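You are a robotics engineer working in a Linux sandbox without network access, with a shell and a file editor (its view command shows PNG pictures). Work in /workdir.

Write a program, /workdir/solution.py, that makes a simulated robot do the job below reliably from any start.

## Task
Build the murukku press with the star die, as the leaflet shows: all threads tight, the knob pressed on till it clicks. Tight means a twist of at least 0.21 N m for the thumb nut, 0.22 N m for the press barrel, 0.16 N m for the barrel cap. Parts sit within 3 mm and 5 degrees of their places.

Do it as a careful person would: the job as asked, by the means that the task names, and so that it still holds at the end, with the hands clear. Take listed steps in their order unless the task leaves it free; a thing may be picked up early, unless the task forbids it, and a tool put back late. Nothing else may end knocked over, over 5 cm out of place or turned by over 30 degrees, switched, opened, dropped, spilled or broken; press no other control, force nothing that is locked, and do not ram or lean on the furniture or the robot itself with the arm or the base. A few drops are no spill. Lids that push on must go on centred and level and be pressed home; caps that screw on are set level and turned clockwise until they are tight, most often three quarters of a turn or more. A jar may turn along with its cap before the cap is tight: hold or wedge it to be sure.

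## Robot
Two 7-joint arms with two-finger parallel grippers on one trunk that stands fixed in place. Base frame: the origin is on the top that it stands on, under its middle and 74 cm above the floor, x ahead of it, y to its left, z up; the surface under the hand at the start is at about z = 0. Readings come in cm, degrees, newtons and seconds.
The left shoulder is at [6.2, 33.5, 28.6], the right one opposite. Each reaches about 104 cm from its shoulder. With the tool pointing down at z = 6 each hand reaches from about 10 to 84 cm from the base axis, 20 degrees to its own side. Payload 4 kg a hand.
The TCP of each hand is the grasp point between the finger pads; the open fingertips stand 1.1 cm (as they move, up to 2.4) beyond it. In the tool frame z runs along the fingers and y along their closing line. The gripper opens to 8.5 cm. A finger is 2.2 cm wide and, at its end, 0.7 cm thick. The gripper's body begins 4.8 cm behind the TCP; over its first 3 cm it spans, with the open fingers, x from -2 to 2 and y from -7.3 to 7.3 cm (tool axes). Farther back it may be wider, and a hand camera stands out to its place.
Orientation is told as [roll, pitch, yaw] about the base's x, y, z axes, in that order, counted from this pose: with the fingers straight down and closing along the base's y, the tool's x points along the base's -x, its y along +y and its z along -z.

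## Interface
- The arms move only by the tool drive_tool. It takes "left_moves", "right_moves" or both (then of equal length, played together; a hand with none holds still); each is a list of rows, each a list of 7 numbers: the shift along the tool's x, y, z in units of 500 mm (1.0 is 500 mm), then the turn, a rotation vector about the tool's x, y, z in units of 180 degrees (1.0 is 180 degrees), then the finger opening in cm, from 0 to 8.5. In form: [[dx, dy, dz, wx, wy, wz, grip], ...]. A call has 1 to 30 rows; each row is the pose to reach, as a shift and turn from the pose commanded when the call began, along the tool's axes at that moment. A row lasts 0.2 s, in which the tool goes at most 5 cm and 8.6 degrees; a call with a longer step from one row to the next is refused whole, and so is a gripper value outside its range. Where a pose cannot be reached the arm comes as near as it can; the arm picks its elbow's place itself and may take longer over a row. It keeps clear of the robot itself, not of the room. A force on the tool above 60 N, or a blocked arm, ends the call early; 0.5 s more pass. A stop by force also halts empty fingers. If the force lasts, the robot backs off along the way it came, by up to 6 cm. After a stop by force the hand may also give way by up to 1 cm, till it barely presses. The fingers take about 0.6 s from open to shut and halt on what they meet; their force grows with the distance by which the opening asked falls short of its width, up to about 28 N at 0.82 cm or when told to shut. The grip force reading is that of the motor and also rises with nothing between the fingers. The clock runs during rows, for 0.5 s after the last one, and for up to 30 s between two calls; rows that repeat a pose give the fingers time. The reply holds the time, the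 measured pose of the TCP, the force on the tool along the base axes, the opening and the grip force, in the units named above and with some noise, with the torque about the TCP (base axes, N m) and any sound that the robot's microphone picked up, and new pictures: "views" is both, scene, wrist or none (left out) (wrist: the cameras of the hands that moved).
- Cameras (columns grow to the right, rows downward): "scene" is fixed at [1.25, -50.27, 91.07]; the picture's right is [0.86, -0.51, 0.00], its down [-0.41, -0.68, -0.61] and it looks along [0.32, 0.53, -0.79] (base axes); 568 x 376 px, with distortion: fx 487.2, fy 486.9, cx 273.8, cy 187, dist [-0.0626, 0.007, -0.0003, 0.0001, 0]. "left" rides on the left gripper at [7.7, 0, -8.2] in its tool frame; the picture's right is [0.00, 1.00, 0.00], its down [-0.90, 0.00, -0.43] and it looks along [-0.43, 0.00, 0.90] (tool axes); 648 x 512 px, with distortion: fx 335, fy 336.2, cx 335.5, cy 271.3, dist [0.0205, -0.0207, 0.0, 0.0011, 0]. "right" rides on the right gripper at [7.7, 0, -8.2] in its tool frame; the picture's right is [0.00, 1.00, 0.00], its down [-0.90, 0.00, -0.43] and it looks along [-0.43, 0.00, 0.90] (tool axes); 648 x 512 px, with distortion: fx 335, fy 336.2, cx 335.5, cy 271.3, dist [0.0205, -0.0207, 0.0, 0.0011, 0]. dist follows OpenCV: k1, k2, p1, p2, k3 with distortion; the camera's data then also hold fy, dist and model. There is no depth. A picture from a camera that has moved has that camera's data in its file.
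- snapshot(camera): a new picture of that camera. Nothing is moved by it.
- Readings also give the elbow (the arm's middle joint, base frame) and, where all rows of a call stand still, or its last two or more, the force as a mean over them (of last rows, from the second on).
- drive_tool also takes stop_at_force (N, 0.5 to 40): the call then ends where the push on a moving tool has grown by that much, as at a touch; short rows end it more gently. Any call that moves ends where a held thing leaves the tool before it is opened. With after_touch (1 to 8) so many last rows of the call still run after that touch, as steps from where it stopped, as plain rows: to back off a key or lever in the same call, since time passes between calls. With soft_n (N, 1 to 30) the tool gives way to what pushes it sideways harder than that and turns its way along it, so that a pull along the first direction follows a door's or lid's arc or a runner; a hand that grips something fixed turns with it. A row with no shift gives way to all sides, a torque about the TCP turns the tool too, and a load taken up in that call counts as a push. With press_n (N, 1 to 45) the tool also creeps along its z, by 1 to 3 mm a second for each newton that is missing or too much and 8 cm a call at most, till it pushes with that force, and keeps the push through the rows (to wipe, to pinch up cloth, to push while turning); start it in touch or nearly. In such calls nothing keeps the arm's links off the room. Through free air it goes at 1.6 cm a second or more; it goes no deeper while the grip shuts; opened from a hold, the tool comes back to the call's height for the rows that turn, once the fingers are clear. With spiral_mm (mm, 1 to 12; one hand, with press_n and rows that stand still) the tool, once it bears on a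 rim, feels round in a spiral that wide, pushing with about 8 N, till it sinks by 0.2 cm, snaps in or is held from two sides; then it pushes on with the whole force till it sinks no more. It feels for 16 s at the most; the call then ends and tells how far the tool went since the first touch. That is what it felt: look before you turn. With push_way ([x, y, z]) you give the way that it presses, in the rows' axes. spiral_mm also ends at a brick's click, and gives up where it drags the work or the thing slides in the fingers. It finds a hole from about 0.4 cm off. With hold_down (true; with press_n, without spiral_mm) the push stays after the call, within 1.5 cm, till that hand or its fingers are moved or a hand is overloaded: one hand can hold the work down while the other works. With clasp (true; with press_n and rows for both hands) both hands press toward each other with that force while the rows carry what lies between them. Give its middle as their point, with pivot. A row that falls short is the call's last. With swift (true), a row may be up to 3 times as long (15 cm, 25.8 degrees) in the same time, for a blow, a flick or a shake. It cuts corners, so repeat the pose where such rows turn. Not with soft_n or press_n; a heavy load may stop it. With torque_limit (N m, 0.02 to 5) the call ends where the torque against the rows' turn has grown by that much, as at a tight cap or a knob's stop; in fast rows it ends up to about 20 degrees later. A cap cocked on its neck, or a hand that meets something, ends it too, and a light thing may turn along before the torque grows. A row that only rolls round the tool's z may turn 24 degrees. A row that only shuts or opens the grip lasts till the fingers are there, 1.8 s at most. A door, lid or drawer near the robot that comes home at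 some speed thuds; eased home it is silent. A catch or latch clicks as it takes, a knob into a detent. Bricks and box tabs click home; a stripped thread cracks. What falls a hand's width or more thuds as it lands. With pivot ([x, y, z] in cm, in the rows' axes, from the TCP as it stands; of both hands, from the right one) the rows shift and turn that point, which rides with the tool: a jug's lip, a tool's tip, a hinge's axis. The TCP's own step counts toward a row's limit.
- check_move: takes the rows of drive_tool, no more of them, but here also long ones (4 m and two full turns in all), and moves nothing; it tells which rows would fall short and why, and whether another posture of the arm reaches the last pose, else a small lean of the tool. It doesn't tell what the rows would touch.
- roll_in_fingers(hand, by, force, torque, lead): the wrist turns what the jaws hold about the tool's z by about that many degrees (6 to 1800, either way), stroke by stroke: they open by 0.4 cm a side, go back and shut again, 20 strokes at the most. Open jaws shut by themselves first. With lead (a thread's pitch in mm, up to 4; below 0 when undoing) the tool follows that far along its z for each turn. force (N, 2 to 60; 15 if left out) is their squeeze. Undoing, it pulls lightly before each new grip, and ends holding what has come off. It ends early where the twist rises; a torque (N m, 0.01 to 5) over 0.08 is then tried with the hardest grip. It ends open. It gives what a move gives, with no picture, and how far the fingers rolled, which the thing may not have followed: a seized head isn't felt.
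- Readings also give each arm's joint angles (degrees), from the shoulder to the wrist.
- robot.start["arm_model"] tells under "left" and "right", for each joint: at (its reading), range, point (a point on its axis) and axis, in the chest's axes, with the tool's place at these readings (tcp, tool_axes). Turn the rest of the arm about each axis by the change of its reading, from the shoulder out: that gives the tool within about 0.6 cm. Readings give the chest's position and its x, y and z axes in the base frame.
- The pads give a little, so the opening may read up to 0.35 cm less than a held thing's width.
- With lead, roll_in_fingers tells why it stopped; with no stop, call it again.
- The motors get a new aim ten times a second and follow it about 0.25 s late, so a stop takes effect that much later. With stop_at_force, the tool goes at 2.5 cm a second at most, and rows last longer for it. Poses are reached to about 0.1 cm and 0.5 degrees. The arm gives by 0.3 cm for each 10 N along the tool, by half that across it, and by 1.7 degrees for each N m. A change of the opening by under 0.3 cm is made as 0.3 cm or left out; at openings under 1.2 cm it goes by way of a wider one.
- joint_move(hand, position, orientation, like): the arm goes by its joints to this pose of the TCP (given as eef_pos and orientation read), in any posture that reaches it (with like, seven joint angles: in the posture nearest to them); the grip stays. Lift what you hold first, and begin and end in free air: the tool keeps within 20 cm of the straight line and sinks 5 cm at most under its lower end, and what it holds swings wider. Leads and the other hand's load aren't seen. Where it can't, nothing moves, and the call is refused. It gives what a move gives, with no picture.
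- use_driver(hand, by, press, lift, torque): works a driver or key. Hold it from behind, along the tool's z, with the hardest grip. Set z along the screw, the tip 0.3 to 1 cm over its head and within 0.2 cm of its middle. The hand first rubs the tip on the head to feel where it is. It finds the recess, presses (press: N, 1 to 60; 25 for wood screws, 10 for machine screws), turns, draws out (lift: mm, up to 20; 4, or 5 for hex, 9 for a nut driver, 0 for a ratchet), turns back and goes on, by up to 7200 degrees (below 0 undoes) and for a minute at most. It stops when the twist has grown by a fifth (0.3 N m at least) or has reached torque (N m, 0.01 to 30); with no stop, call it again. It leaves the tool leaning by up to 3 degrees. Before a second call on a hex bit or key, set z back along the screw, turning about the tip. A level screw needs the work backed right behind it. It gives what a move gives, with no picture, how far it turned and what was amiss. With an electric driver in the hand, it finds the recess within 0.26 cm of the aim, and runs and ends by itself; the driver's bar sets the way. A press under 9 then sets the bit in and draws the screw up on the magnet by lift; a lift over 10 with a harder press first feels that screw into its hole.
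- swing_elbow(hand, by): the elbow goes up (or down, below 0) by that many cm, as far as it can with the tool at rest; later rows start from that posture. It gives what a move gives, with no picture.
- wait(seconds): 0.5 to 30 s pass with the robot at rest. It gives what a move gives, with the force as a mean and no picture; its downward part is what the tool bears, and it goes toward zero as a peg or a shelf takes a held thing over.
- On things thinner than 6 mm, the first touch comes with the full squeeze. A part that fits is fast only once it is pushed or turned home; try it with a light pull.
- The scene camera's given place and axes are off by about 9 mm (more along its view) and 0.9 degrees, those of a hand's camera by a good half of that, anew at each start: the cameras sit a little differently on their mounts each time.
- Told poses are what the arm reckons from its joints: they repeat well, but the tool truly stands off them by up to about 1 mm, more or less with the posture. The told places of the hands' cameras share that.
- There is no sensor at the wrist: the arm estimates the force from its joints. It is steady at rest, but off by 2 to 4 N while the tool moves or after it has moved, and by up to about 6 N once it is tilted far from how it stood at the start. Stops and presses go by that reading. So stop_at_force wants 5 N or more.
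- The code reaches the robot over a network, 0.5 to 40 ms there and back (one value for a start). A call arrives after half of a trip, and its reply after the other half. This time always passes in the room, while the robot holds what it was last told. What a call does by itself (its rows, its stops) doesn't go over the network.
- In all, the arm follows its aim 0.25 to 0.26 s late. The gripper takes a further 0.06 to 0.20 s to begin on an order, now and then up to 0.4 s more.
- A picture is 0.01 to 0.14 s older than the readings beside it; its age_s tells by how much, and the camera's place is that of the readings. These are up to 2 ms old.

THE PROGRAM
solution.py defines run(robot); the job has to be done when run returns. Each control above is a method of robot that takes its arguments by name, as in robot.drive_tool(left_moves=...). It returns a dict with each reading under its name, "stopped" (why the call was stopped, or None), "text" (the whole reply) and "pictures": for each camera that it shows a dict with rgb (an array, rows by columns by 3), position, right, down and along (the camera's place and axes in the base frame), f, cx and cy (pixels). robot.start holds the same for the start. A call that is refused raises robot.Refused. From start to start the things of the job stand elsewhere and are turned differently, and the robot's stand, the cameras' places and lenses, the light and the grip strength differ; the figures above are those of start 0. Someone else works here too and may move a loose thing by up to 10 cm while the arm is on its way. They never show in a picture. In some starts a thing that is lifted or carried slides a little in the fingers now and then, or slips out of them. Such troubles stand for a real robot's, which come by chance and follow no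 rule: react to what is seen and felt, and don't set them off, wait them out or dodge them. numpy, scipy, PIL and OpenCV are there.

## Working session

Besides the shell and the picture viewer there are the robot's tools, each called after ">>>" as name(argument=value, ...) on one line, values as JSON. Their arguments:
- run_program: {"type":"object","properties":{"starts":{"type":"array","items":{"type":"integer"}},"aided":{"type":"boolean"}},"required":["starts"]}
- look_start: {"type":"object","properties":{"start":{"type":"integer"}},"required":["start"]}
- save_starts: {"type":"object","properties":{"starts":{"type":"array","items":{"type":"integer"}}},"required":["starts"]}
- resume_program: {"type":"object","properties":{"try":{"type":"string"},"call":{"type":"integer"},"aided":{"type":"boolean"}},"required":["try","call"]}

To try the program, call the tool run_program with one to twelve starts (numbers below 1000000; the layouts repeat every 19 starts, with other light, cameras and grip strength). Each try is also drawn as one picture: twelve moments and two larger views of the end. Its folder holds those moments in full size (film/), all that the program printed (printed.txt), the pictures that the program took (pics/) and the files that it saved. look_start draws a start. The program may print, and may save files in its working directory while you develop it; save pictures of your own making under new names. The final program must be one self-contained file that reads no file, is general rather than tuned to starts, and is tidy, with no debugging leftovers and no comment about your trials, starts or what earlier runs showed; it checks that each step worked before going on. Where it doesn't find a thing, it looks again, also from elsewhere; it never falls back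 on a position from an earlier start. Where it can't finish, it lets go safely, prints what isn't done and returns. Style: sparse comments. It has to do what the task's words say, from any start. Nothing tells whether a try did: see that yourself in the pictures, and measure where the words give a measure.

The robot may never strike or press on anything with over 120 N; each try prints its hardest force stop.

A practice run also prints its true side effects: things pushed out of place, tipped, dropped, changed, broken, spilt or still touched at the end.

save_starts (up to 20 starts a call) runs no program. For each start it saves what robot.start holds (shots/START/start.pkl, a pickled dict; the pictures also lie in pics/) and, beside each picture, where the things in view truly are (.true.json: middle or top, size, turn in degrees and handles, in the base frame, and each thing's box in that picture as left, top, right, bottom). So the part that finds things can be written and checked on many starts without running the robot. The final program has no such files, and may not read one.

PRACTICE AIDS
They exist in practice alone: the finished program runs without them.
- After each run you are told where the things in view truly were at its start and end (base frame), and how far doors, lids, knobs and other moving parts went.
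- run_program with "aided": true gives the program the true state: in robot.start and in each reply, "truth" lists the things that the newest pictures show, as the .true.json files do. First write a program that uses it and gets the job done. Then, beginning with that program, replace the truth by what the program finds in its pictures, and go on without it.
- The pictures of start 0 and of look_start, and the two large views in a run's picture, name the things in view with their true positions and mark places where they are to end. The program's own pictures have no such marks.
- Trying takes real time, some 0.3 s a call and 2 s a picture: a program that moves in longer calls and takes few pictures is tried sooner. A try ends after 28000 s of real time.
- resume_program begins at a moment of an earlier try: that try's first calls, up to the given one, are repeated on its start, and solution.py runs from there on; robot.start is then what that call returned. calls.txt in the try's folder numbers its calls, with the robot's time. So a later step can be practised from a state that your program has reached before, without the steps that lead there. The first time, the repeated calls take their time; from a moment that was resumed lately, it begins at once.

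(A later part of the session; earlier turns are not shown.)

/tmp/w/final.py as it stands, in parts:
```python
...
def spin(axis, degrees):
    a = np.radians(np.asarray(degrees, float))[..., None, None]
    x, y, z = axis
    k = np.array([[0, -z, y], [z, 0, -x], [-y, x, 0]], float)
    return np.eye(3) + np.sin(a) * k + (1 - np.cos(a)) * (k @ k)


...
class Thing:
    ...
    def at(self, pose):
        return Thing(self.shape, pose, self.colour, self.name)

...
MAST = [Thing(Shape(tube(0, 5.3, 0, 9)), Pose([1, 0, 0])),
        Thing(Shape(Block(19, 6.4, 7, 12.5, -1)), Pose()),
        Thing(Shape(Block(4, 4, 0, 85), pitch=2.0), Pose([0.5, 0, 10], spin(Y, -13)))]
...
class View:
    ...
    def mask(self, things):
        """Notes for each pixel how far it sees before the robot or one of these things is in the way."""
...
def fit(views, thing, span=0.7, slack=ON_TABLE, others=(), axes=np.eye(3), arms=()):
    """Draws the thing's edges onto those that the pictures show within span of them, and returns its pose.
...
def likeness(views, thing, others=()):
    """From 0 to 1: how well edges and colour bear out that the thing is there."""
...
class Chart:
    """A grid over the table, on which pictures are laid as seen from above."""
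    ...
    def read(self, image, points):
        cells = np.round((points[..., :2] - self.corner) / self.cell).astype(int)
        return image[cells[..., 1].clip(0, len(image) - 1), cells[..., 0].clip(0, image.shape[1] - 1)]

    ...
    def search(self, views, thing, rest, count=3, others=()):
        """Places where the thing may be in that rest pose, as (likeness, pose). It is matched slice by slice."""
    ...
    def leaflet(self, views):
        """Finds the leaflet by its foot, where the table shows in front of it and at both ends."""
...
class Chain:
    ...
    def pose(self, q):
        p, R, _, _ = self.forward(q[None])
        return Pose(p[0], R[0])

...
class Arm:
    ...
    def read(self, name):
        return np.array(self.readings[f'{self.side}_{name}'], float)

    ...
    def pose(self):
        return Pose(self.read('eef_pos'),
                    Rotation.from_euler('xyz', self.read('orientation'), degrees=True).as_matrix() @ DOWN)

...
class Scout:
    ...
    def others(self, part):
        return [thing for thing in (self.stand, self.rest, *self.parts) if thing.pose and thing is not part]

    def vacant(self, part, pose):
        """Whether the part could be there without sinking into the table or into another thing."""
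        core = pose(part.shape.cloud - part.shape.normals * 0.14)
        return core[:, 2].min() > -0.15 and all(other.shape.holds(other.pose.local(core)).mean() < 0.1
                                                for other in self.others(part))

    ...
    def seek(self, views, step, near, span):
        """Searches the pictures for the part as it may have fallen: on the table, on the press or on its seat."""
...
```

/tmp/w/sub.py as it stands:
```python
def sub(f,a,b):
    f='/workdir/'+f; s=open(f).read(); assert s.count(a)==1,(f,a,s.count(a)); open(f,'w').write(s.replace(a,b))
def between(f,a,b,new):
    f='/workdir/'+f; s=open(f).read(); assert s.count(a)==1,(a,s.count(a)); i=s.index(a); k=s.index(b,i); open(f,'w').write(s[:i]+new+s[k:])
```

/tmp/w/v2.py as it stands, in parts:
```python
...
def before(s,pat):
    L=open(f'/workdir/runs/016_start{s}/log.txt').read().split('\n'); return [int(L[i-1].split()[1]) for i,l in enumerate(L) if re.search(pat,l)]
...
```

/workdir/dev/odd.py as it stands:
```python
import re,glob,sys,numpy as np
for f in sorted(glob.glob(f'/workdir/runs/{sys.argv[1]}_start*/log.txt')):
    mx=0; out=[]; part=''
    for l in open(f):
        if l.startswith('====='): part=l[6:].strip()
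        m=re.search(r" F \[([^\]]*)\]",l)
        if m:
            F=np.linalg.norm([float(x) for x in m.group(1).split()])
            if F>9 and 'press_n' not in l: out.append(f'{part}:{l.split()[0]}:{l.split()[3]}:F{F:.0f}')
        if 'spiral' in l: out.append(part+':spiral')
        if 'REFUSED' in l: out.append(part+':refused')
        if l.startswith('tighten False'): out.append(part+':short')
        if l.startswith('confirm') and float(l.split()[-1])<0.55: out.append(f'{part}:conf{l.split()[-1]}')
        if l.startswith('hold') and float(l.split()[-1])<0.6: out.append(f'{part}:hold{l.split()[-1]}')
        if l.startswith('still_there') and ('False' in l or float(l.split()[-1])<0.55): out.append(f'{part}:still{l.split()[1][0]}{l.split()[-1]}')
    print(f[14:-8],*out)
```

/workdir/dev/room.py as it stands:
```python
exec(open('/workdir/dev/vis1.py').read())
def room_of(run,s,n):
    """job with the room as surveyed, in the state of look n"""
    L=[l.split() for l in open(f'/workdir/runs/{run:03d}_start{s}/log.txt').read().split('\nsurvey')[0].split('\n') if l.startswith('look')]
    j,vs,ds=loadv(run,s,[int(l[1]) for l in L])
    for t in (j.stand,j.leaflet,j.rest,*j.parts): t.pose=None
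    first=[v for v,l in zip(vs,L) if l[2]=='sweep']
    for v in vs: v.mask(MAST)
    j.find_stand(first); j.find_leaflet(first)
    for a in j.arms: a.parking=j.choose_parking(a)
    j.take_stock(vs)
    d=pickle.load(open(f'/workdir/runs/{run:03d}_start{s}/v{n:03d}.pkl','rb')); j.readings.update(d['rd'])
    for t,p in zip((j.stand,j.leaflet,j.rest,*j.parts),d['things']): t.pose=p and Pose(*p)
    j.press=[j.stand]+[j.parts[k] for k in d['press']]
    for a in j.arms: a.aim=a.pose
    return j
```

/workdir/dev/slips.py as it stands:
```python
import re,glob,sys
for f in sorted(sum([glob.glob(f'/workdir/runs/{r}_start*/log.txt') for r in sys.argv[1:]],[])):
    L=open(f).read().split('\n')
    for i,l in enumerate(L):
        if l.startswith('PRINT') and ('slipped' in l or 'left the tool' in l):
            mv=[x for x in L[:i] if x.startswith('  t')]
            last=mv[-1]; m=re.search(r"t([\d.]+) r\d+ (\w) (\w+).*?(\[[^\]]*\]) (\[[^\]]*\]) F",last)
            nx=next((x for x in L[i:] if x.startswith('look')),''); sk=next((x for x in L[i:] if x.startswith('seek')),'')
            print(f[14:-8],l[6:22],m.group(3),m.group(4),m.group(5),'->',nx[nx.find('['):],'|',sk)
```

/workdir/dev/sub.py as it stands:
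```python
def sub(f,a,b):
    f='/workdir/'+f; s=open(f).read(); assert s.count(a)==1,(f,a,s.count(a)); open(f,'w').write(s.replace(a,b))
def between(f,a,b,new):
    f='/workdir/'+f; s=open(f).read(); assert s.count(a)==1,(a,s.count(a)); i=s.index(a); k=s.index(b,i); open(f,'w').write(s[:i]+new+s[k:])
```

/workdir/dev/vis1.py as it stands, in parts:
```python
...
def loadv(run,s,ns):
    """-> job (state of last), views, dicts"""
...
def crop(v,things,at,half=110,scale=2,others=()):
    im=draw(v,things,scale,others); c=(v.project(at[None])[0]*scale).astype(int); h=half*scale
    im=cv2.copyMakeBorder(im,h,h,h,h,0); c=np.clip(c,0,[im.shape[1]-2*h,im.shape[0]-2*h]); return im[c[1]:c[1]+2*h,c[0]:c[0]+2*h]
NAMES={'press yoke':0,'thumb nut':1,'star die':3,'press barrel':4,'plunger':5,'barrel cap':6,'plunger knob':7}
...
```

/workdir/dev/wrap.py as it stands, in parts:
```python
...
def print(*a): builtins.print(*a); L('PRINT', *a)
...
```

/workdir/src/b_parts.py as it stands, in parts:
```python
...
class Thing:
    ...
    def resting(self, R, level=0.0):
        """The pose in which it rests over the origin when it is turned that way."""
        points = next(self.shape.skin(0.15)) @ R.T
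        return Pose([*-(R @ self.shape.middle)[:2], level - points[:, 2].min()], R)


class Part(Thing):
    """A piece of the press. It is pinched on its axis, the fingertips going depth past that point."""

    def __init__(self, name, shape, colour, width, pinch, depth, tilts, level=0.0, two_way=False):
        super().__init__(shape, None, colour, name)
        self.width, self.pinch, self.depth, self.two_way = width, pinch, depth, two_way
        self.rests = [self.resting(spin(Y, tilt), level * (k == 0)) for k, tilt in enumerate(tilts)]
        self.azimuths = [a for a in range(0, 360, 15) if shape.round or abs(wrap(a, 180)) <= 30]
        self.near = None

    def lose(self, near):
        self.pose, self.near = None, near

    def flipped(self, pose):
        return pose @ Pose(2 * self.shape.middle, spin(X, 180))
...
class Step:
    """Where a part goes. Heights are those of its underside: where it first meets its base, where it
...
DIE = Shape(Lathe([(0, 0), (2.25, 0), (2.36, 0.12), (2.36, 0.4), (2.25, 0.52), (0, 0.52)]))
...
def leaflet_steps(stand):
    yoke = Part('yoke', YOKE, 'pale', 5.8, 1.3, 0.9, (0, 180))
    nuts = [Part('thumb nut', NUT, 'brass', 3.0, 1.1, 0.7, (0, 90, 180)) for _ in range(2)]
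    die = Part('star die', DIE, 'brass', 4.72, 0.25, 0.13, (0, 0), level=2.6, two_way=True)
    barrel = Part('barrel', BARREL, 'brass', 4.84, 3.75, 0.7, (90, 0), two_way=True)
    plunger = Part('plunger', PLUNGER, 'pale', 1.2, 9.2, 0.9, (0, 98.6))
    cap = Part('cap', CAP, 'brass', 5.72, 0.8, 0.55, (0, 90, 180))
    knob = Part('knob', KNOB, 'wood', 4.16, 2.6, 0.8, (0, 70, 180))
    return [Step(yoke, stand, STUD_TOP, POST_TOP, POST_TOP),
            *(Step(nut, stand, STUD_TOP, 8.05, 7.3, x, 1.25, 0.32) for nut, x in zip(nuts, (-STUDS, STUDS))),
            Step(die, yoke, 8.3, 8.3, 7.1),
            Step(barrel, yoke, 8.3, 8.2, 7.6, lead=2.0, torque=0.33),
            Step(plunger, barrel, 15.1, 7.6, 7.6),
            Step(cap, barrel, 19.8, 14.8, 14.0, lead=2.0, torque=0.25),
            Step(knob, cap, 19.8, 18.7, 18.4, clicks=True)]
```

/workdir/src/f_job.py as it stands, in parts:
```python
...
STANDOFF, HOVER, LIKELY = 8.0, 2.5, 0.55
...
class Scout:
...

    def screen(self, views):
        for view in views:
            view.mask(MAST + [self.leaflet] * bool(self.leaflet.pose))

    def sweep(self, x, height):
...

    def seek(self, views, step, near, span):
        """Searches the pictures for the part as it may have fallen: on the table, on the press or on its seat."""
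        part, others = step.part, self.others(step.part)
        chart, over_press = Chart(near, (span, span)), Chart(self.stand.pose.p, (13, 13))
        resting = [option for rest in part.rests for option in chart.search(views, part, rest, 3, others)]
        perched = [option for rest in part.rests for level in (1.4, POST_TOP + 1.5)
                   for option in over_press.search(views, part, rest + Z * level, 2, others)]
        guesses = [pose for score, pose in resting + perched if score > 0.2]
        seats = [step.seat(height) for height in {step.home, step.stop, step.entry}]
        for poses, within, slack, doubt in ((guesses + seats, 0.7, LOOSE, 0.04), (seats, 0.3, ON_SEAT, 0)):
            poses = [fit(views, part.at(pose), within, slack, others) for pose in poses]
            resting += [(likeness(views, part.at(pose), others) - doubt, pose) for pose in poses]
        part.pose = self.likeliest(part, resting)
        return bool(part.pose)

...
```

>>> run_program(starts=[53,57,58,59,60,61,62,63,64,65,66,67], aided=true)

```text
start 53: the program ran to its end; ended at 1116 s after 313 calls; force stops 0; side effects: none; picture: runs/021_start53/film.png
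truly, at the start (base frame, cm): press yoke middle [40.6, 12.6, 1.1], turned 161.0 degrees; star die middle [59.2, -14.5, 2.9], turned 178.0 degrees; plunger middle [16.2, 20.2, 6.1], turned -75.0 degrees; thumb nut middle [35.2, -14.5, 0.8], turned 86.0 degrees; thumb nut middle [54.2, 13.5, 0.8], turned 163.0 degrees; press barrel middle [22.3, 0.2, 2.4], turned 73.0 degrees; barrel cap middle [9.2, -22.4, 1.1], turned 16.0 degrees; plunger knob middle [25.0, -16.7, 2.0], turned 164.0 degrees; press leaflet middle [35.4, -35.0, 13.3], turned -180.0 degrees; die rest middle [63.2, -14.6, 1.3], turned 178.0 degrees; noodle die middle [67.2, -14.8, 2.9], turned 178.0 degrees
truly, at the end (base frame, cm): press yoke middle [35.0, -4.0, 7.3], turned 180.0 degrees; plunger middle [35.0, -4.1, 13.7], turned -103.0 degrees; thumb nut middle [28.0, -4.0, 8.1], turned 50.0 degrees; thumb nut middle [42.0, -4.0, 8.1], turned 147.0 degrees; press barrel middle [35.0, -4.0, 11.3], turned -133.0 degrees; barrel cap middle [35.0, -4.0, 15.2], turned -15.0 degrees; plunger knob middle [35.0, -4.1, 20.4], turned 164.0 degrees; press leaflet middle [35.4, -35.0, 13.3], turned -180.0 degrees
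The press is built.

start 57: the program ran to its end; ended at 1133 s after 317 calls; force stops 0; side effects: none; picture: runs/021_start57/film.png
truly, at the start (base frame, cm): press yoke middle [30.5, 21.7, 1.1], turned -46.0 degrees; star die middle [53.9, 9.8, 2.9], turned -90.0 degrees; plunger middle [58.6, -43.1, 6.1], turned 67.0 degrees; thumb nut middle [43.5, 16.9, 0.8], turned 69.0 degrees; thumb nut middle [50.5, -2.3, 0.8], turned 18.0 degrees; press barrel middle [53.4, -14.7, 2.4], turned -88.0 degrees; barrel cap middle [29.7, -15.1, 1.1], turned 81.0 degrees; plunger knob middle [41.5, -38.1, 2.0], turned 154.0 degrees; noodle die middle [53.9, 17.8, 2.9], turned -90.0 degrees; die rest middle [53.9, 13.8, 1.3], turned -90.0 degrees; press leaflet middle [68.4, -10.9, 13.3], turned -91.0 degrees
truly, at the end (base frame, cm): press yoke middle [39.0, -9.9, 7.3], turned -90.0 degrees; star die middle [54.0, 9.8, 3.6], turned -98.0 degrees; plunger middle [58.6, -43.1, 6.1], turned 67.0 degrees; thumb nut middle [39.0, -17.0, 8.1], turned 4.0 degrees; thumb nut middle [39.0, -3.0, 8.1], turned -29.0 degrees; press barrel middle [53.4, -14.7, 2.4], turned -88.0 degrees; barrel cap middle [29.7, -15.1, 1.1], turned 81.0 degrees; plunger knob middle [41.5, -38.1, 2.0], turned 154.0 degrees
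star die: the fingers missed it
star die: it is not to be seen
star die: no hand can get at it
star die: no hand can get at it
star die: no hand can get at it
star die: no hand can get at it
Stopped: the star die could not be handled. Not fitted: star die, barrel, plunger, cap, knob.

start 58: the program ran to its end; ended at 1628 s after 464 calls; force stops 0; side effects: none; picture: runs/021_start58/film.png
truly, at the start (base frame, cm): press yoke middle [18.7, 40.5, 1.1], turned -62.0 degrees; star die middle [41.9, 34.2, 2.9], turned -71.0 degrees; plunger middle [25.6, -7.6, 6.1], turned -121.0 degrees; thumb nut middle [19.1, 19.7, 0.8], turned -56.0 degrees; thumb nut middle [39.6, 24.9, 0.8], turned 108.0 degrees; press barrel middle [39.0, 14.7, 2.4], turned 140.0 degrees; barrel cap middle [44.3, -0.6, 1.1], turned 52.0 degrees; plunger knob middle [16.7, 3.3, 2.0], turned 117.0 degrees; noodle die middle [39.3, 41.7, 2.9], turned -71.0 degrees; die rest middle [40.6, 38.0, 1.3], turned -71.0 degrees; press leaflet middle [60.0, 28.1, 13.3], turned -90.0 degrees; dough basin middle [45.0, 70.0, 4.1], turned -90.0 degrees
truly, at the end (base frame, cm): press yoke middle [29.0, 20.0, 7.3], turned -90.0 degrees; plunger middle [29.0, 20.0, 13.7], turned -149.0 degrees; thumb nut middle [29.0, 27.0, 8.1], turned 51.0 degrees; thumb nut middle [29.0, 13.0, 8.1], turned 79.0 degrees; press barrel middle [29.0, 20.0, 11.3], turned -16.0 degrees; barrel cap middle [29.0, 20.0, 15.2], turned 27.0 degrees; plunger knob middle [29.0, 20.0, 20.4], turned 58.0 degrees
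cap: it meets no thread
The press is built.

start 59: the program ran to its end; ended at 1704 s after 443 calls; force stops 0; side effects: none; picture: runs/021_start59/film.png
truly, at the start (base frame, cm): press yoke middle [39.0, 42.1, 1.1], turned 29.0 degrees; star die middle [53.5, 40.0, 2.9], turned -90.0 degrees; plunger middle [25.6, 4.1, 6.1], turned 61.0 degrees; thumb nut middle [53.3, 27.1, 0.8], turned 117.0 degrees; thumb nut middle [25.7, 52.6, 0.8], turned -50.0 degrees; press barrel middle [48.1, 12.7, 2.4], turned 170.0 degrees; barrel cap middle [43.7, -2.4, 1.1], turned 39.0 degrees; plunger knob middle [25.4, 22.8, 2.0], turned -122.0 degrees; noodle die middle [53.5, 48.0, 2.9], turned -90.0 degrees; die rest middle [53.5, 44.0, 1.3], turned -90.0 degrees; press leaflet middle [69.1, 23.2, 13.3], turned -91.0 degrees; dough basin middle [55.0, 70.0, 4.1], turned -90.0 degrees
truly, at the end (base frame, cm): press yoke middle [39.0, 20.0, 7.3], turned -90.0 degrees; plunger middle [39.0, 20.0, 13.7], turned 92.0 degrees; thumb nut middle [39.0, 13.0, 8.1], turned 114.0 degrees; thumb nut middle [39.0, 27.0, 8.1], turned -1.0 degrees; press barrel middle [39.0, 20.0, 11.3], turned -1.0 degrees; barrel cap middle [39.0, 20.0, 15.2], turned -2.0 degrees; plunger knob middle [39.0, 20.0, 20.4], turned -151.0 degrees
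cap: it meets no thread
The press is built.

start 60: the program ran to its end; ended at 1807 s after 507 calls; force stops 0; side effects: none; picture: runs/021_start60/film.png
truly, at the start (base frame, cm): press yoke middle [23.8, 12.9, 1.1], turned -177.0 degrees; star die middle [53.6, 7.9, 2.9], turned -79.0 degrees; plunger middle [49.8, -8.9, 6.1], turned -117.0 degrees; thumb nut middle [52.7, -2.3, 0.8], turned 142.0 degrees; thumb nut middle [39.4, 15.9, 0.8], turned 85.0 degrees; press barrel middle [41.0, -27.6, 2.4], turned 28.0 degrees; barrel cap middle [24.2, -6.6, 1.1], turned -76.0 degrees; plunger knob middle [47.2, -38.9, 2.0], turned 59.0 degrees; noodle die middle [52.1, 15.7, 2.9], turned -79.0 degrees; die rest middle [52.8, 11.8, 1.3], turned -79.0 degrees; press leaflet middle [68.5, -16.8, 13.3], turned -90.0 degrees; dough basin middle [55.0, 40.0, 4.1], turned -90.0 degrees
truly, at the end (base frame, cm): press yoke middle [39.1, -10.0, 7.3], turned 90.0 degrees; plunger middle [39.0, -10.0, 13.7], turned -118.0 degrees; thumb nut middle [39.0, -3.0, 8.1], turned 161.0 degrees; thumb nut middle [39.0, -17.0, 8.1], turned 113.0 degrees; press barrel middle [39.1, -10.0, 11.3], turned 119.0 degrees; barrel cap middle [39.1, -10.0, 15.2], turned -85.0 degrees; plunger knob middle [39.0, -10.0, 20.4], turned 59.0 degrees
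cap: stopped (right hand): the held thing left the tool; the commanded pose is now the measured one
cap: it meets no thread
barrel: stopped (right hand): the held thing left the tool; the commanded pose is now the measured one
cap: stopped (left hand): the held thing left the tool; the commanded pose is now the measured one
The press is built.

start 61: the program ran to its end; ended at 1572 s after 421 calls; force stops 0; side effects: none; picture: runs/021_start61/film.png
truly, at the start (base frame, cm): press yoke middle [32.9, 17.0, 1.1], turned -103.0 degrees; star die middle [61.4, 9.1, 2.9], turned -83.0 degrees; plunger middle [49.6, -16.7, 6.1], turned -148.0 degrees; thumb nut middle [37.6, 3.6, 0.8], turned 29.0 degrees; thumb nut middle [45.6, 13.7, 0.8], turned 46.0 degrees; press barrel middle [51.1, -35.3, 2.4], turned 120.0 degrees; barrel cap middle [25.6, 0.6, 1.1], turned -31.0 degrees; plunger knob middle [22.3, -11.8, 2.0], turned 82.0 degrees; noodle die middle [60.4, 17.0, 2.9], turned -83.0 degrees; die rest middle [60.9, 13.1, 1.3], turned -83.0 degrees; dough basin middle [55.0, 40.0, 4.1], turned -90.0 degrees; press leaflet middle [69.0, -17.6, 13.3], turned -89.0 degrees
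truly, at the end (base frame, cm): press yoke middle [38.9, -10.0, 7.3], turned -90.0 degrees; plunger middle [38.9, -10.0, 13.7], turned -175.0 degrees; thumb nut middle [39.0, -17.0, 8.1], turned 135.0 degrees; press barrel middle [38.9, -10.0, 11.3], turned -143.0 degrees; barrel cap middle [38.9, -10.0, 15.2], turned 147.0 degrees; plunger knob middle [38.9, -10.0, 20.4], turned 51.0 degrees
cap: it meets no thread
The press is built.

start 62: the program ran to its end; ended at 1100 s after 297 calls; force stops 0; side effects: none; picture: runs/021_start62/film.png
truly, at the start (base frame, cm): press yoke middle [27.5, 15.0, 1.1], turned -18.0 degrees; star die middle [53.5, 10.0, 2.9], turned -90.0 degrees; plunger middle [37.1, -31.1, 6.1], turned 25.0 degrees; thumb nut middle [27.6, -6.2, 0.8], turned 149.0 degrees; thumb nut middle [46.3, 21.9, 0.8], turned 39.0 degrees; press barrel middle [45.6, -36.1, 2.4], turned -82.0 degrees; barrel cap middle [45.8, 6.8, 1.1], turned 178.0 degrees; plunger knob middle [53.2, -42.4, 2.0], turned -59.0 degrees; noodle die middle [53.5, 18.0, 2.9], turned -90.0 degrees; die rest middle [53.5, 14.0, 1.3], turned -90.0 degrees; dough basin middle [55.0, 40.0, 4.1], turned -90.0 degrees; press leaflet middle [68.2, -11.5, 13.3], turned -89.0 degrees
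truly, at the end (base frame, cm): press yoke middle [39.0, -10.0, 7.3], turned -90.0 degrees; star die middle [39.0, -10.0, 7.3], turned -146.0 degrees; plunger middle [39.0, -10.0, 13.7], turned 25.0 degrees; thumb nut middle [39.0, -17.0, 8.1], turned -164.0 degrees; thumb nut middle [39.0, -3.0, 8.1], turned -25.0 degrees; press barrel middle [39.0, -10.0, 11.3], turned -131.0 degrees; barrel cap middle [39.0, -10.0, 15.2], turned -95.0 degrees; plunger knob middle [39.0, -10.0, 20.4], turned 31.0 degrees
The press is built.

start 63: the program ran to its end; ended at 1154 s after 316 calls; force stops 0; side effects: none; picture: runs/021_start63/film.png
truly, at the start (base frame, cm): press yoke middle [24.1, 12.3, 1.1], turned -175.0 degrees; star die middle [51.3, 12.0, 2.9], turned -73.0 degrees; plunger middle [40.6, -24.1, 6.1], turned 121.0 degrees; thumb nut middle [54.7, -1.2, 0.8], turned -176.0 degrees; thumb nut middle [40.4, 8.1, 0.8], turned 4.0 degrees; press barrel middle [52.0, -11.2, 2.4], turned 24.0 degrees; barrel cap middle [24.2, -7.9, 1.1], turned -128.0 degrees; plunger knob middle [41.9, -45.0, 2.0], turned 141.0 degrees; noodle die middle [49.0, 19.7, 2.9], turned -73.0 degrees; die rest middle [50.2, 15.8, 1.3], turned -73.0 degrees; press leaflet middle [68.7, -8.3, 13.3], turned -87.0 degrees; dough basin middle [55.0, 40.0, 4.1], turned -90.0 degrees; murukku tray middle [55.0, -60.0, 1.1], turned -2.0 degrees
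truly, at the end (base frame, cm): press yoke middle [39.0, -10.1, 7.3], turned 90.0 degrees; plunger middle [39.0, -10.1, 13.7], turned 151.0 degrees; thumb nut middle [39.0, -17.0, 8.1], turned 122.0 degrees; thumb nut middle [39.0, -3.0, 8.1], turned 84.0 degrees; press barrel middle [39.0, -10.1, 11.3], turned -132.0 degrees; barrel cap middle [39.0, -10.1, 15.2], turned 24.0 degrees; plunger knob middle [39.0, -10.1, 20.4], turned -130.0 degrees
The press is built.

start 64: the program ran to its end; ended at 1187 s after 347 calls; force stops 0; side effects: none; picture: runs/021_start64/film.png
truly, at the start (base frame, cm): press yoke middle [30.2, 21.2, 1.1], turned -94.0 degrees; star die middle [64.4, 8.1, 2.9], turned -68.0 degrees; plunger middle [35.4, -32.1, 6.1], turned -21.0 degrees; thumb nut middle [30.9, -1.4, 0.8], turned -13.0 degrees; thumb nut middle [47.3, 20.7, 0.8], turned 54.0 degrees; press barrel middle [31.0, -15.1, 2.4], turned -102.0 degrees; barrel cap middle [41.7, 6.8, 1.1], turned 59.0 degrees; plunger knob middle [33.4, -24.1, 2.0], turned -121.0 degrees; noodle die middle [61.4, 15.5, 2.9], turned -68.0 degrees; press leaflet middle [59.9, -20.9, 13.3], turned -86.0 degrees; dough basin middle [55.0, 40.0, 4.1], turned -90.0 degrees; die rest middle [62.9, 11.8, 1.3], turned -68.0 degrees
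truly, at the end (base frame, cm): press yoke middle [38.9, -10.0, 7.3], turned -90.0 degrees; plunger middle [39.0, -10.0, 13.7], turned -29.0 degrees; thumb nut middle [39.0, -17.0, 8.1], turned -31.0 degrees; press barrel middle [38.9, -10.0, 11.3], turned 108.0 degrees; barrel cap middle [38.9, -10.0, 15.2], turned 55.0 degrees; plunger knob middle [39.0, -10.0, 20.4], turned -92.0 degrees
plunger: it slipped from the fingers
cap: stopped (right hand): the held thing left the tool; the commanded pose is now the measured one
The press is built.

start 65: the program ran to its end; ended at 1346 s after 413 calls; force stops 0; side effects: none; picture: runs/021_start65/film.png
truly, at the start (base frame, cm): press yoke middle [19.4, 12.7, 1.1], turned 50.0 degrees; star die middle [43.3, 5.0, 2.9], turned -77.0 degrees; plunger middle [34.0, -34.5, 6.1], turned 149.0 degrees; thumb nut middle [16.0, -10.8, 0.8], turned 24.0 degrees; thumb nut middle [37.6, 21.7, 0.8], turned -92.0 degrees; press barrel middle [20.4, -23.7, 2.4], turned -124.0 degrees; barrel cap middle [42.2, -24.5, 1.1], turned -142.0 degrees; plunger knob middle [24.5, -41.3, 2.0], turned -33.0 degrees; noodle die middle [41.5, 12.8, 2.9], turned -77.0 degrees; die rest middle [42.4, 8.9, 1.3], turned -77.0 degrees; press leaflet middle [59.4, -8.2, 13.3], turned -89.0 degrees
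truly, at the end (base frame, cm): press yoke middle [29.0, -10.0, 7.3], turned 90.0 degrees; plunger middle [29.1, -10.0, 13.7], turned 106.0 degrees; thumb nut middle [29.0, -17.0, 8.1], turned 13.0 degrees; thumb nut middle [29.0, -3.0, 8.1], turned -70.0 degrees; press barrel middle [29.0, -10.0, 11.3], turned 142.0 degrees; barrel cap middle [29.0, -10.0, 15.2], turned -51.0 degrees; plunger knob middle [29.1, -10.0, 20.4], turned 51.0 degrees
plunger: it slipped from the fingers
cap: stopped (left hand): the held thing left the tool; the commanded pose is now the measured one
The press is built.

start 66: the program ran to its end; ended at 1234 s after 353 calls; force stops 0; side effects: none; picture: runs/021_start66/film.png
truly, at the start (base frame, cm): press yoke middle [17.2, 38.9, 1.1], turned -97.0 degrees; star die middle [41.6, 33.4, 2.9], turned -90.0 degrees; plunger middle [24.0, -12.7, 6.1], turned 180.0 degrees; thumb nut middle [28.1, 36.6, 0.8], turned 20.0 degrees; thumb nut middle [10.7, 17.8, 0.8], turned -152.0 degrees; press barrel middle [42.3, 20.6, 2.4], turned 9.0 degrees; barrel cap middle [25.0, 0.5, 1.1], turned 174.0 degrees; plunger knob middle [19.7, 8.1, 2.0], turned 111.0 degrees; press leaflet middle [58.5, 16.7, 13.3], turned -89.0 degrees; noodle die middle [41.7, 41.4, 2.9], turned -90.0 degrees; die rest middle [41.6, 37.4, 1.3], turned -90.0 degrees; dough basin middle [45.0, 70.0, 4.1], turned -90.0 degrees; murukku tray middle [45.0, -30.0, 1.1], turned -2.0 degrees
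truly, at the end (base frame, cm): press yoke middle [29.0, 19.9, 7.3], turned -90.0 degrees; plunger middle [29.0, 19.9, 13.7], turned -151.0 degrees; thumb nut middle [29.0, 27.0, 8.1], turned 38.0 degrees; thumb nut middle [29.0, 13.0, 8.1], turned -126.0 degrees; press barrel middle [29.0, 19.9, 11.3], turned -161.0 degrees; barrel cap middle [29.0, 19.9, 15.2], turned -8.0 degrees; plunger knob middle [29.0, 19.9, 20.4], turned 82.0 degrees
The press is built.

start 67: the program ran to its end; ended at 1269 s after 333 calls; force stops 0; side effects: none; picture: runs/021_start67/film.png
truly, at the start (base frame, cm): press yoke middle [21.5, 3.5, 1.1], turned -76.0 degrees; star die middle [42.3, 1.3, 2.9], turned -90.0 degrees; plunger middle [37.6, -43.1, 6.1], turned 44.0 degrees; thumb nut middle [24.0, -9.2, 0.8], turned -67.0 degrees; thumb nut middle [26.7, 16.3, 0.8], turned 34.0 degrees; press barrel middle [20.3, -26.4, 2.4], turned -57.0 degrees; barrel cap middle [47.6, -10.6, 1.1], turned 168.0 degrees; plunger knob middle [37.7, -34.2, 2.0], turned -115.0 degrees; press leaflet middle [64.7, -19.5, 13.3], turned -88.0 degrees; noodle die middle [42.4, 9.3, 2.9], turned -90.0 degrees; die rest middle [42.4, 5.3, 1.3], turned -90.0 degrees; murukku tray middle [50.0, -65.0, 1.1], turned -2.0 degrees
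truly, at the end (base frame, cm): press yoke middle [34.0, -15.0, 7.3], turned -90.0 degrees; plunger middle [34.0, -15.0, 13.7], turned 72.0 degrees; thumb nut middle [34.0, -8.0, 8.1], turned 77.0 degrees; thumb nut middle [34.0, -22.0, 8.1], turned 176.0 degrees; press barrel middle [34.0, -15.0, 11.3], turned 131.0 degrees; barrel cap middle [34.0, -15.0, 15.2], turned -104.0 degrees; plunger knob middle [34.0, -15.0, 20.4], turned -54.0 degrees
thumb nut: stopped (left hand): the held thing left the tool; the commanded pose is now the measured one
thumb nut: it slipped from the fingers
The press is built.
```

```bash
cd /workdir; python3 dev/odd.py 021; python3 dev/slips.py 021 | cut -c1-200; n=$(grep -n "===== star die" runs/021_start57/log.txt | head -1 | cut -d: -f1); sed -n "$n,\$p" runs/021_start57/log.txt | grep -v " joint " | cut -c1-170 | sed -n 1,36p
```

```text
021_start53
021_start57 thumb nut:stillFNone star die:stillFNone
021_start58 barrel:refused
021_start59 yoke:stillF0.8
021_start60
021_start61
021_start62 yoke:stillF0.79
021_start63 yoke:stillF0.74
021_start64 barrel:stillT0.46 barrel:refused
021_start65 yoke:stillFNone plunger:stillT0.52 plunger:stillT0.45
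021_start66 barrel:stillT0.52 barrel:refused
021_start67 thumb nut:spiral
021_start60 cap: stopped (ri joint [26.23 -5.75 12.64] [   0.     0.7 -120.3] -> [([24.7, -4.8, 1.1], 0)] | seek True [24.72 -4.74  1.08] 0 0.78
021_start60 barrel: stopped  joint [ 24.86 -24.    12.01] [ 0.1 47.1 -2.4] -> [([25.2, -6.2, 2.4], 90)] | seek True [25.25 -6.25  2.45] 90 0.86
021_start60 cap: stopped (le joint [ 35.69 -10.74  24.63] [ -0.2  -0.2 150.2] -> [([13.7, -9.7, 1.1], 180)] | seek True [13.71 -9.59  1.07] 180 0.65
021_start64 plunger: it slip drive [ 35.32 -32.09  14.25] [  0.    0.3 138.4] -> [([40.0, -34.0, 6.2], 1)] | seek True [ 39.92 -34.02   6.1 ] 0 0.8
021_start64 cap: stopped (ri joint [41.98  4.53 18.25] [   0.3    0.8 -120.6] -> [([42.5, 7.9, 1.1], 0)] | seek True [42.42  7.89  1.08] 0 0.84
021_start65 plunger: it slip joint [28.94 -9.92 28.34] [ -0.4   0.1 119.6] -> [([33.4, 14.1, 1.3], 99)] | seek True [33.58 14.29  1.28] 99 0.56
021_start65 cap: stopped (le joint [ 36.9  -18.07   5.54] [  0.1   0.2 179.9] -> [([39.0, -19.3, 1.1], 0)] | seek True [ 38.93 -19.2    1.08] 0 0.84
021_start67 thumb nut: stopp joint [26.82 -5.34  6.26] [  -0.3   -0.4 -171.3] -> [([24.0, -9.2, 0.8], 0), ([27.8, -2.3, 0.8], 0)] | seek True [27.76 -2.3   0.92] 8 0.87
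021_start67 thumb nut: it sl drive [23.91 -9.23  6.25] [  0.    0.1 134.1] -> [([23.6, -9.8, 0.8], 0), ([34.0, -22.0, 8.1], 0)] | seek True [23.58 -9.87  0.8 ] 0 0.87
===== star die
look 30 fetch [([53.9, 9.8, 2.9], 0)]
still_there True [53.85  9.84  2.85] 0 0.76
  t684.5 r854 l drive  [53.87  9.78 10.84] [ 0.2  0.1 82. ] F [-0.1 -1.4  1.1] g 6.72 [25 41 -1 84  0 54 72]  
  t687.6 r856 l drive {'stop_at_force': 10} [53.8   9.89  4.81] [ 0.2  0.1 82. ] F [-0.3 -0.6  0.8] g 6.72 [25 46 -1 87  1 46 72]  
look 31 pick [([53.9, 9.8, 2.9], 0)]
still_there True [53.88  9.88  2.86] 0 0.64
  t690.8 r861 l drive  [53.97  9.82  5.23] [-0.5  0.1 82. ] F [-1.4 -1.1  0.8] g 0.48 [25 46 -1 88  1 46 72] stopped in row 1 (left hand): the held thing left the tool; t
PRINT star die: the fingers missed it
  t692.2 r863 l drive  [53.97  9.82  5.23] [-0.4  0.1 82.1] F [-1.  -1.1  0.1] g 1.48 [25 46 -1 88  1 46 72]  
  t693.9 r864 l drive  [53.98  9.84 13.21] [-0.4  0.1 82.1] F [-0.7  0.1  0.3] g 1.48 [25 39 -2 84  1 57 71]  
  t695.2 r865 l drive  [53.99  9.83 13.2 ] [-0.4  0.1 82.1] F [-0.7  0.1  0.6] g 8.48 [25 39 -2 84  1 57 71]  
===== star die
look 32 peer [([54.0, 9.8, 3.6], 90)]
look 33 peer [([54.0, 9.8, 3.6], 90)]
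look 34 peer [([54.0, 9.8, 3.6], 90)]
seek False None None None
look 35 sweep [([54.0, 9.8, 3.6], 90)]
look 36 sweep [([54.0, 9.8, 3.6], 90)]
look 37 sweep [([54.0, 9.8, 3.6], 90)]
look 38 sweep [([54.0, 9.8, 3.6], 90)]
look 39 sweep [([54.0, 9.8, 3.6], 90)]
look 40 sweep [([54.0, 9.8, 3.6], 90)]
seek False None None None
PRINT star die: it is not to be seen
===== star die
look 41 peer [([54.0, 9.8, 3.6], 90)]
look 42 peer [([54.0, 9.8, 3.6], 90)]
look 43 peer [([54.0, 9.8, 3.6], 90)]
seek True [ 29.82 -14.31   2.02] 12 0.66
look 44 fetch [([54.0, 9.8, 3.6], 90)]
still_there False None None None
look 45 peer [([54.0, 9.8, 3.6], 90)]
look 46 peer [([54.0, 9.8, 3.6], 90)]
look 47 peer [([54.0, 9.8, 3.6], 90)]
seek False None None None
```

```bash
cd /workdir; export OMP_NUM_THREADS=1 OPENBLAS_NUM_THREADS=1; cat > /tmp/w/t.py <<'EOF'
exec(open('/workdir/dev/vis1.py').read())
ims=[]
for n in (30,31,32,33,34,42):
    j,vs,ds=loadv(21,57,n); v=vs[0]; ims.append(cv2.resize(crop(v,[j.die] if n<32 else [],np.array([53.9,9.8,2.9]),half=100 if n==31 else 55,scale=3),(400,400)))
cv2.imwrite('my/a.jpg',np.vstack([np.hstack(ims[:3]),np.hstack(ims[3:])]))
EOF
python3 /tmp/w/t.py
for f in runs/02[1]_start*/log.txt runs/01[67]_start*/log.txt; do n=$(grep -n "===== star die" $f | head -1 | cut -d: -f1); sed -n "$n,\$p" $f | grep -m1 -A3 "stop_at_force': 10" | sed -n '1p;4p' | sed -E 's/.*(\[[^]]*\]) (\[[^]]*\]) F (\[[^]]*\]) g ([0-9.]*).*/\1 \3 \4/' | tr '\n' '|'; echo; done | awk 'NR%2==0' | head -16
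```

```text
[53.8   9.89  4.81] [-0.3 -0.6  0.8] 6.72|[53.97  9.82  5.23] [-1.4 -1.1  0.8] 0.48|
[53.52 39.88  4.84] [1.9 1.8 0.9] 6.76|[53.53 39.88  4.88] [2.  1.5 1.1] 4.76|
[61.41  9.18  4.87] [-1.9 -0.7  0.2] 6.72|[61.4   9.16  4.85] [-2.  -0.2  0. ] 4.76|
[51.27 12.09  4.77] [-0.9 -0.1  0.4] 6.77|[51.3  12.1   4.82] [-0.9 -0.2  0.3] 4.72|
[43.2   5.02  4.8 ] [-0.1 -0.3  1.2] 6.72|[43.2   5.01  4.83] [-0.1 -0.4  1.3] 4.71|
[42.3   1.31  4.84] [-2.9 -0.4 -0.8] 6.69|[42.32  1.3   4.88] [-2.8 -0.3 -0.7] 4.77|
[41.92 34.23  4.83] [0.5 0.5 1.2] 6.72|[41.93 34.24  4.86] [0.4 0.6 1.2] 4.73|
[61.43  9.09  4.83] [ 0.2  0.1 -1.5] 6.8|[61.43  9.09  4.84] [ 0.1  0.2 -1. ] 4.75|
[51.22 12.17  4.78] [0.3 0.  1.3] 6.71|[51.23 12.16  4.84] [-0.3  0.3  1.3] 4.72|
[ 59.74 -16.07   4.82] [ 1.8 -1.   1.5] 6.72|[ 59.73 -16.07   4.82] [ 1.6 -1.6  0.9] 4.76|
[64.36  8.08  4.76] [ 1.2 -0.3  0.6] 6.72|[64.35  8.07  4.83] [ 0.3 -0.1  0.2] 4.67|
[41.62 33.43  4.82] [0.8 1.1 0.4] 6.71|[41.62 33.45  4.86] [1.  1.5 0.5] 4.73|
[49.1  14.3   4.82] [ 1.1 -1.2  2.3] 6.77|[49.12 14.31  4.84] [ 1.  -1.   2.7] 4.67|
[54.86 10.18  4.79] [ 0.2 -0.3  0.1] 6.75|[54.87 10.2   4.84] [ 0.  -0.5 -0.1] 4.67|
[ 59.18 -14.55   4.77] [ 0.5 -0.3 -0.1] 6.73|[ 59.19 -14.54   4.85] [ 0.5 -0.4  0.2] 4.72|
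[28.97 24.58  4.8 ] [-0.4  1.  -0.9] 6.72|[28.97 24.59  4.85] [-0.4  1.1 -0.9] 4.76|
```

View /workdir/my/a.jpg

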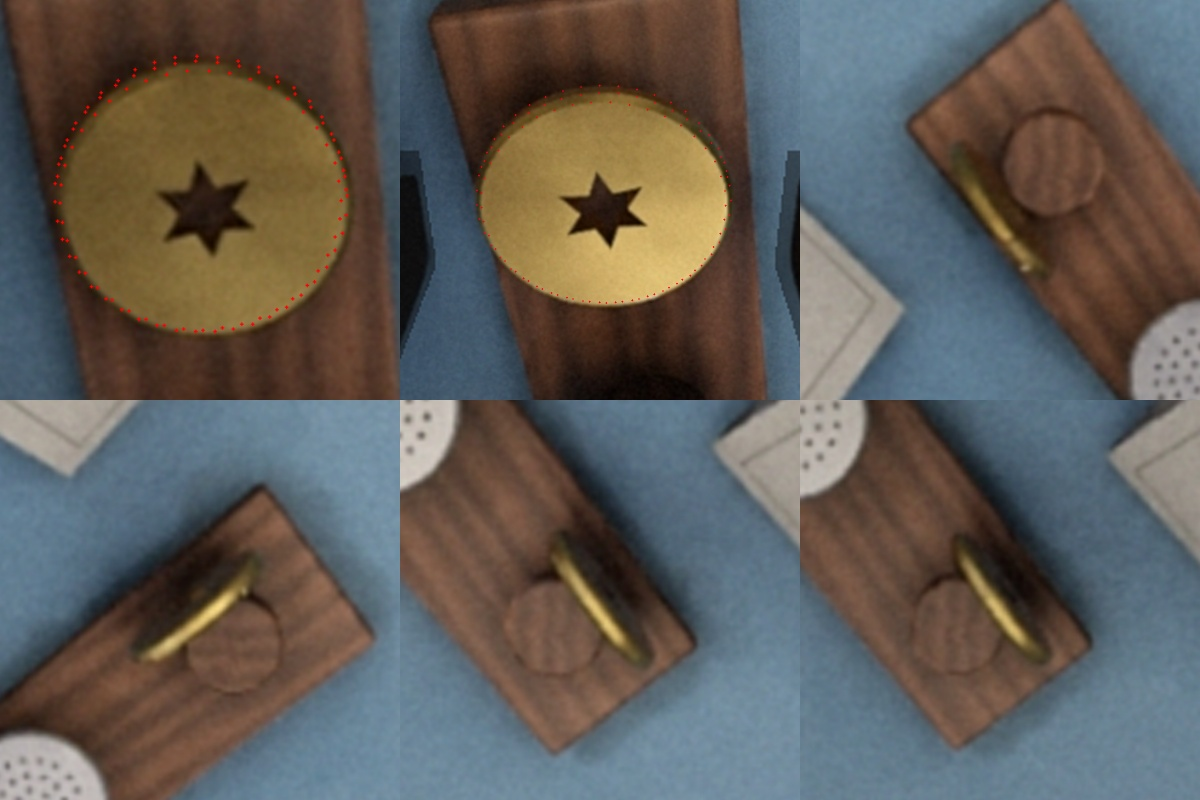

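```bash
cd /workdir; export OMP_NUM_THREADS=1 OPENBLAS_NUM_THREADS=1; cat > /tmp/w/e.py <<'EOF'
exec(open('/workdir/dev/sub.py').read())
sub('src/b_parts.py', '''    """A piece of the press. It is pinched on its axis, the fingertips going depth past that point."""

    def __init__(self, name, shape, colour, width, pinch, depth, tilts, level=0.0, two_way=False):''', '''    """A piece of the press. It is pinched on its axis, the fingertips going depth past that point.

    It can rest at each of the tilts, on the table or at the levels given; the first is how it is laid out.
    """

    def __init__(self, name, shape, colour, width, pinch, depth, tilts, levels=(), two_way=False):''')
sub('src/b_parts.py', "self.rests = [self.resting(spin(Y, tilt), level * (k == 0)) for k, tilt in enumerate(tilts)]",
 "self.rests = [self.resting(spin(Y, tilt), level)\n                      for tilt, level in itertools.zip_longest(tilts, levels, fillvalue=0)]")
sub('src/b_parts.py', "die = Part('star die', DIE, 'brass', 4.72, 0.25, 0.13, (0, 0), level=2.6, two_way=True)",
 "die = Part('star die', DIE, 'brass', 4.72, 0.26, 0.28, (0, 90, 0, 90), (2.6, 1.1), two_way=True)")
sub('src/b_parts.py', "Step(die, yoke, 8.3, 8.3, 7.1)", "Step(die, yoke, 8.3, 8.4, 7.1)")
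EOF
python3 /tmp/w/e.py; cat > /tmp/w/t.py <<'EOF'
exec(open('/workdir/dev/room.py').read())
for ns in ([32,33,34],[41,42,43],[45,46,47]):
    j,vs,ds=loadv(21,57,ns); st=j.steps[3]; p=st.part; t=time.time()
    print([ (t['name'],t['centre'],t['yaw']) for t in ds[0]['truth'] if 'die' in t['name']], j.rest.pose.p)
    r=j.seek(vs,st,np.array([53.97,9.82,5]),25); print(r,p.pose and (p.middle,p.pose.tilt,likeness(vs,p,j.others(p))),time.time()-t)
    for rest in p.rests: print('  ',[(round(s,2),P(p.shape.middle).round(1).tolist(),j.vacant(p,P)) for s,P in Chart([54,10],(25,25)).search(vs,p,rest,3,j.others(p))])
EOF
python3 /tmp/w/t.py | sed 's/np.float..//g; s/np.//g' | cut -c1-220
```

```text
[('star die', [54.0, 9.8, 3.6], -98.0), ('noodle die', [53.3, 18.0, 2.9], -96.0), ('die rest', [52.8, 14.0, 1.3], -97.0)] [53.91 13.81  0.  ]
False None 10.445896625518799
   [((0.54), [30.5, -13.5, 2.9], True), ((0.44), [53.3, -12.3, 2.9], True), ((0.08), [35.4, -5.0, 2.9], True)]
   [((0.81), [54.0, 9.9, 3.5], False), ((0.4), [52.6, -12.2, 3.5], True), ((0.51), [55.0, -12.8, 3.5], False)]
   [((0.63), [53.3, -13.3, 0.3], False), ((0.12), [33.8, -4.9, 0.3], False), ((0.1), [33.7, -7.9, 0.3], False)]
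   [((0.48), [55.2, -12.9, 2.4], False), ((0.4), [52.7, -12.6, 2.4], False), ((0.47), [29.9, -13.2, 2.4], True)]
[('star die', [54.0, 9.8, 3.6], -98.0), ('noodle die', [53.3, 18.0, 2.9], -96.0), ('die rest', [52.8, 14.0, 1.3], -97.0)] [53.91 13.81  0.  ]
True (array([ 53.75, -14.32,   2.73]), (21.043960382151813), (0.8226190476190477)) 8.754263401031494
   [((0.57), [53.7, -14.1, 2.9], True), ((0.5), [30.5, -13.6, 2.9], True), ((0.08), [35.8, -4.7, 2.9], True)]
   [((0.52), [55.0, -13.5, 3.5], False), ((0.49), [51.8, -12.6, 3.5], False), ((0.83), [54.0, 9.9, 3.5], False)]
   [((0.62), [53.2, -13.3, 0.3], False), ((0.35), [34.2, -4.8, 0.3], False), ((0.27), [34.1, -7.7, 0.3], False)]
   [((0.0), [53.5, -14.8, 2.4], False), ((0.51), [55.3, -12.8, 2.4], False), ((0.53), [31.1, -15.0, 2.4], False)]
[('star die', [54.0, 9.8, 3.6], -98.0)] [53.91 13.81  0.  ]
True (array([ 51.51, -13.38,   4.27]), (79.89062950950502), (0.6300617441976514)) 15.15129017829895
   [((0.4), [53.1, -13.2, 2.9], True), ((0.27), [30.4, -14.5, 2.9], True), ((0.03), [40.9, -0.7, 2.9], True)]
   [((0.26), [52.9, -14.8, 3.5], False), ((0.32), [30.9, -13.3, 3.5], True), ((0.3), [53.0, -11.1, 3.5], True)]
   [((0.6), [55.6, -12.9, 0.3], False), ((0.26), [53.4, -13.1, 0.3], False), ((0.58), [30.1, -14.4, 0.3], False)]
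   [((0.0), [53.5, -14.8, 2.4], False), ((0.29), [31.2, -13.6, 2.4], False), ((0.4), [53.4, -11.2, 2.4], False)]
```

```bash
cd /workdir; export OMP_NUM_THREADS=1 OPENBLAS_NUM_THREADS=1; cat > /tmp/w/e.py <<'EOF'
exec(open('/workdir/dev/sub.py').read())
sub('src/f_job.py', '''    def screen(self, views):
        for view in views:
            view.mask(MAST + [self.leaflet] * bool(self.leaflet.pose))
''', '''    def screen(self, views, things=()):
        for view in views:
            view.mask([thing for thing in (*MAST, self.leaflet, *things) if thing.pose])
''')
sub('src/f_job.py', '''    def seek(self, views, step, near, span):''', '''    def rule_out(self, views, loose):
        """Follows up loose things that were nudged, and hides the parts among them from the search."""
        self.screen(views)
        for thing in loose:
            nudged = thing.at(fit(views, thing, min(2, 0.4 * thing.shape.reach)))
            if likeness(views, nudged) > max(LIKELY, likeness(views, thing) + 0.15):
                thing.pose = nudged.pose
        self.screen(views, [thing for thing in loose if thing.colour == 'brass'])

    def seek(self, views, step, near, span):''')
sub('src/f_job.py', '''        chart, over_press = Chart(near''', '''        self.rule_out(views, [thing for thing in others if thing not in self.press])
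        chart, over_press = Chart(near''')
sub('src/f_job.py', "hides the parts among them from the search", "hides the brass ones, which look alike, from the search")
EOF
python3 /tmp/w/e.py; cat > dev/ev_seek.py <<'EOF'
"""replays every logged seek (near-by stage) of the given runs"""
exec(open('/workdir/dev/vis1.py').read())
import re
from multiprocessing import Pool
cases=[]
for f in sorted(sum([glob.glob(f'/workdir/runs/{r}_start*/log.txt') for r in sys.argv[1:]],[])):
    run,s=int(f[14:17]),int(f[23:-8]); ns=[]; k=0
    for l in open(f):
        if re.match(r'look \d+ peer',l): ns.append(int(l.split()[1]))
        if l.startswith('seek') and ns: 
            k+=1
            if k<5: cases.append((run,s,ns,l.strip()[5:]))
            ns=[]
def one(c):
    run,s,ns,old=c; j,vs,ds=loadv(run,s,ns); k=ds[0]['step']; st=j.steps[k]; p=st.part; t=time.time()
    near=np.mean([v.tool(Z*27) for v in vs],0); before={x:x.pose for x in j.others(p)}
    tr=[(np.array(t['centre']),t['tilt']) for d in ds for t in d['truth'] or [] if NAMES.get(t['name'])==(1 if k==2 else k)]
    r=j.seek(vs,st,near,25); e=min([np.linalg.norm(c-p.middle) for c,_ in tr],default=-1) if r else None
    moved=[(x.name,(x.pose.p-P.p).round(1).tolist()) for x,P in before.items() if x.pose is not P]
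    sc=r and likeness(vs,p,j.others(p))
    if not r or e>.3 or moved or sc<.62: return f"{run} {s} {ns[0]} {p.name} {r} err {e and round(e,1)} {round(sc,2)} truth {tr[:1]} old {old} {moved} {time.time()-t:.0f}s"
with Pool(2) as P:
    R=P.map(one,cases,1); print(len(cases),'cases'); print('\n'.join(filter(None,R)))
EOF
time python3 dev/ev_seek.py 016 017 021 | sed 's/np.float..//g; s/array//g' | cut -c1-220
```

```text
30 cases
16 38 31 barrel True err 0.1 0.89 truth [(([ 53. , -14.5,   2.4]), 90)] old True [ 53.02 -14.45   2.45] 90 0.89 [('plunger', [0.1, -0.0, 0.0])] 12s
16 44 15 yoke True err 0.1 0.83 truth [(([16.4,  8.3,  1.1]), 0)] old True [16.35  8.41  1.05] 0 0.83 [('', [0.3, -0.0, 0.0]), ('thumb nut', [0.3, -0.1, 0.0]), ('thumb nut', [0.2, 0.0, -0.0]), ('barrel', [0.1, -0.1, -0.0
16 55 50 barrel True err 0.1 0.9 truth [(([23.9,  4.9, 11.4]), 0)] old True [23.89  4.94 11.31] 1 0.9 [('cap', [0.1, 0.0, -0.0])] 8s
17 41 28 star die True err 0.2 0.9 truth [(([49.7,  2.6,  0.9]), 16)] old True [49.9   2.61  0.83] 14 0.9 [('', [0.2, -0.0, -0.0]), ('barrel', [0.1, 0.4, -0.0]), ('plunger', [0.3, -0.1, -0.0]), ('cap', [0.3, -0.1, 0.0])]
17 45 15 yoke True err 0.2 0.81 truth [(([24. , 14.9,  1.1]), 0)] old True [23.81 14.91  1.05] 0 0.81 [('', [-0.1, 0.1, -0.0]), ('thumb nut', [-0.2, 0.1, -0.0])] 10s
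17 50 67 knob True err 0.2 0.9 truth [(([ 29. , -21.5,   1.9]), 67)] old True [ 29.09 -21.36   1.9 ] 70 0.9 [('', [0.1, 0.2, 0.0])] 9s
21 57 32 star die True err 0.2 0.8 truth [(([54. ,  9.8,  3.6]), 90)] old False None None None [('', [-1.2, 0.3, -0.0])] 10s
21 57 41 star die True err 0.2 0.82 truth [(([54. ,  9.8,  3.6]), 90)] old True [ 29.82 -14.31   2.02] 12 0.66 [('', [-1.2, 0.3, -0.0])] 10s
21 57 45 star die False err None 0 truth [(([54. ,  9.8,  3.6]), 90)] old False None None None [('', [-1.0, 0.4, -0.0])] 9s
21 65 42 plunger True err 0.2 0.56 truth [(([33.4, 14.1,  1.3]), 99)] old True [33.58 14.29  1.28] 99 0.56 [('', [0.2, -0.0, -0.0]), ('cap', [0.5, 0.5, -0.0])] 7s
21 67 19 thumb nut True err 0.3 0.89 truth [(([24. , -9.2,  0.8]), 0)] old True [27.76 -2.3   0.92] 8 0.87 [] 5s
real	2m21.840s
user	4m32.507s
sys	0m0.524s
```

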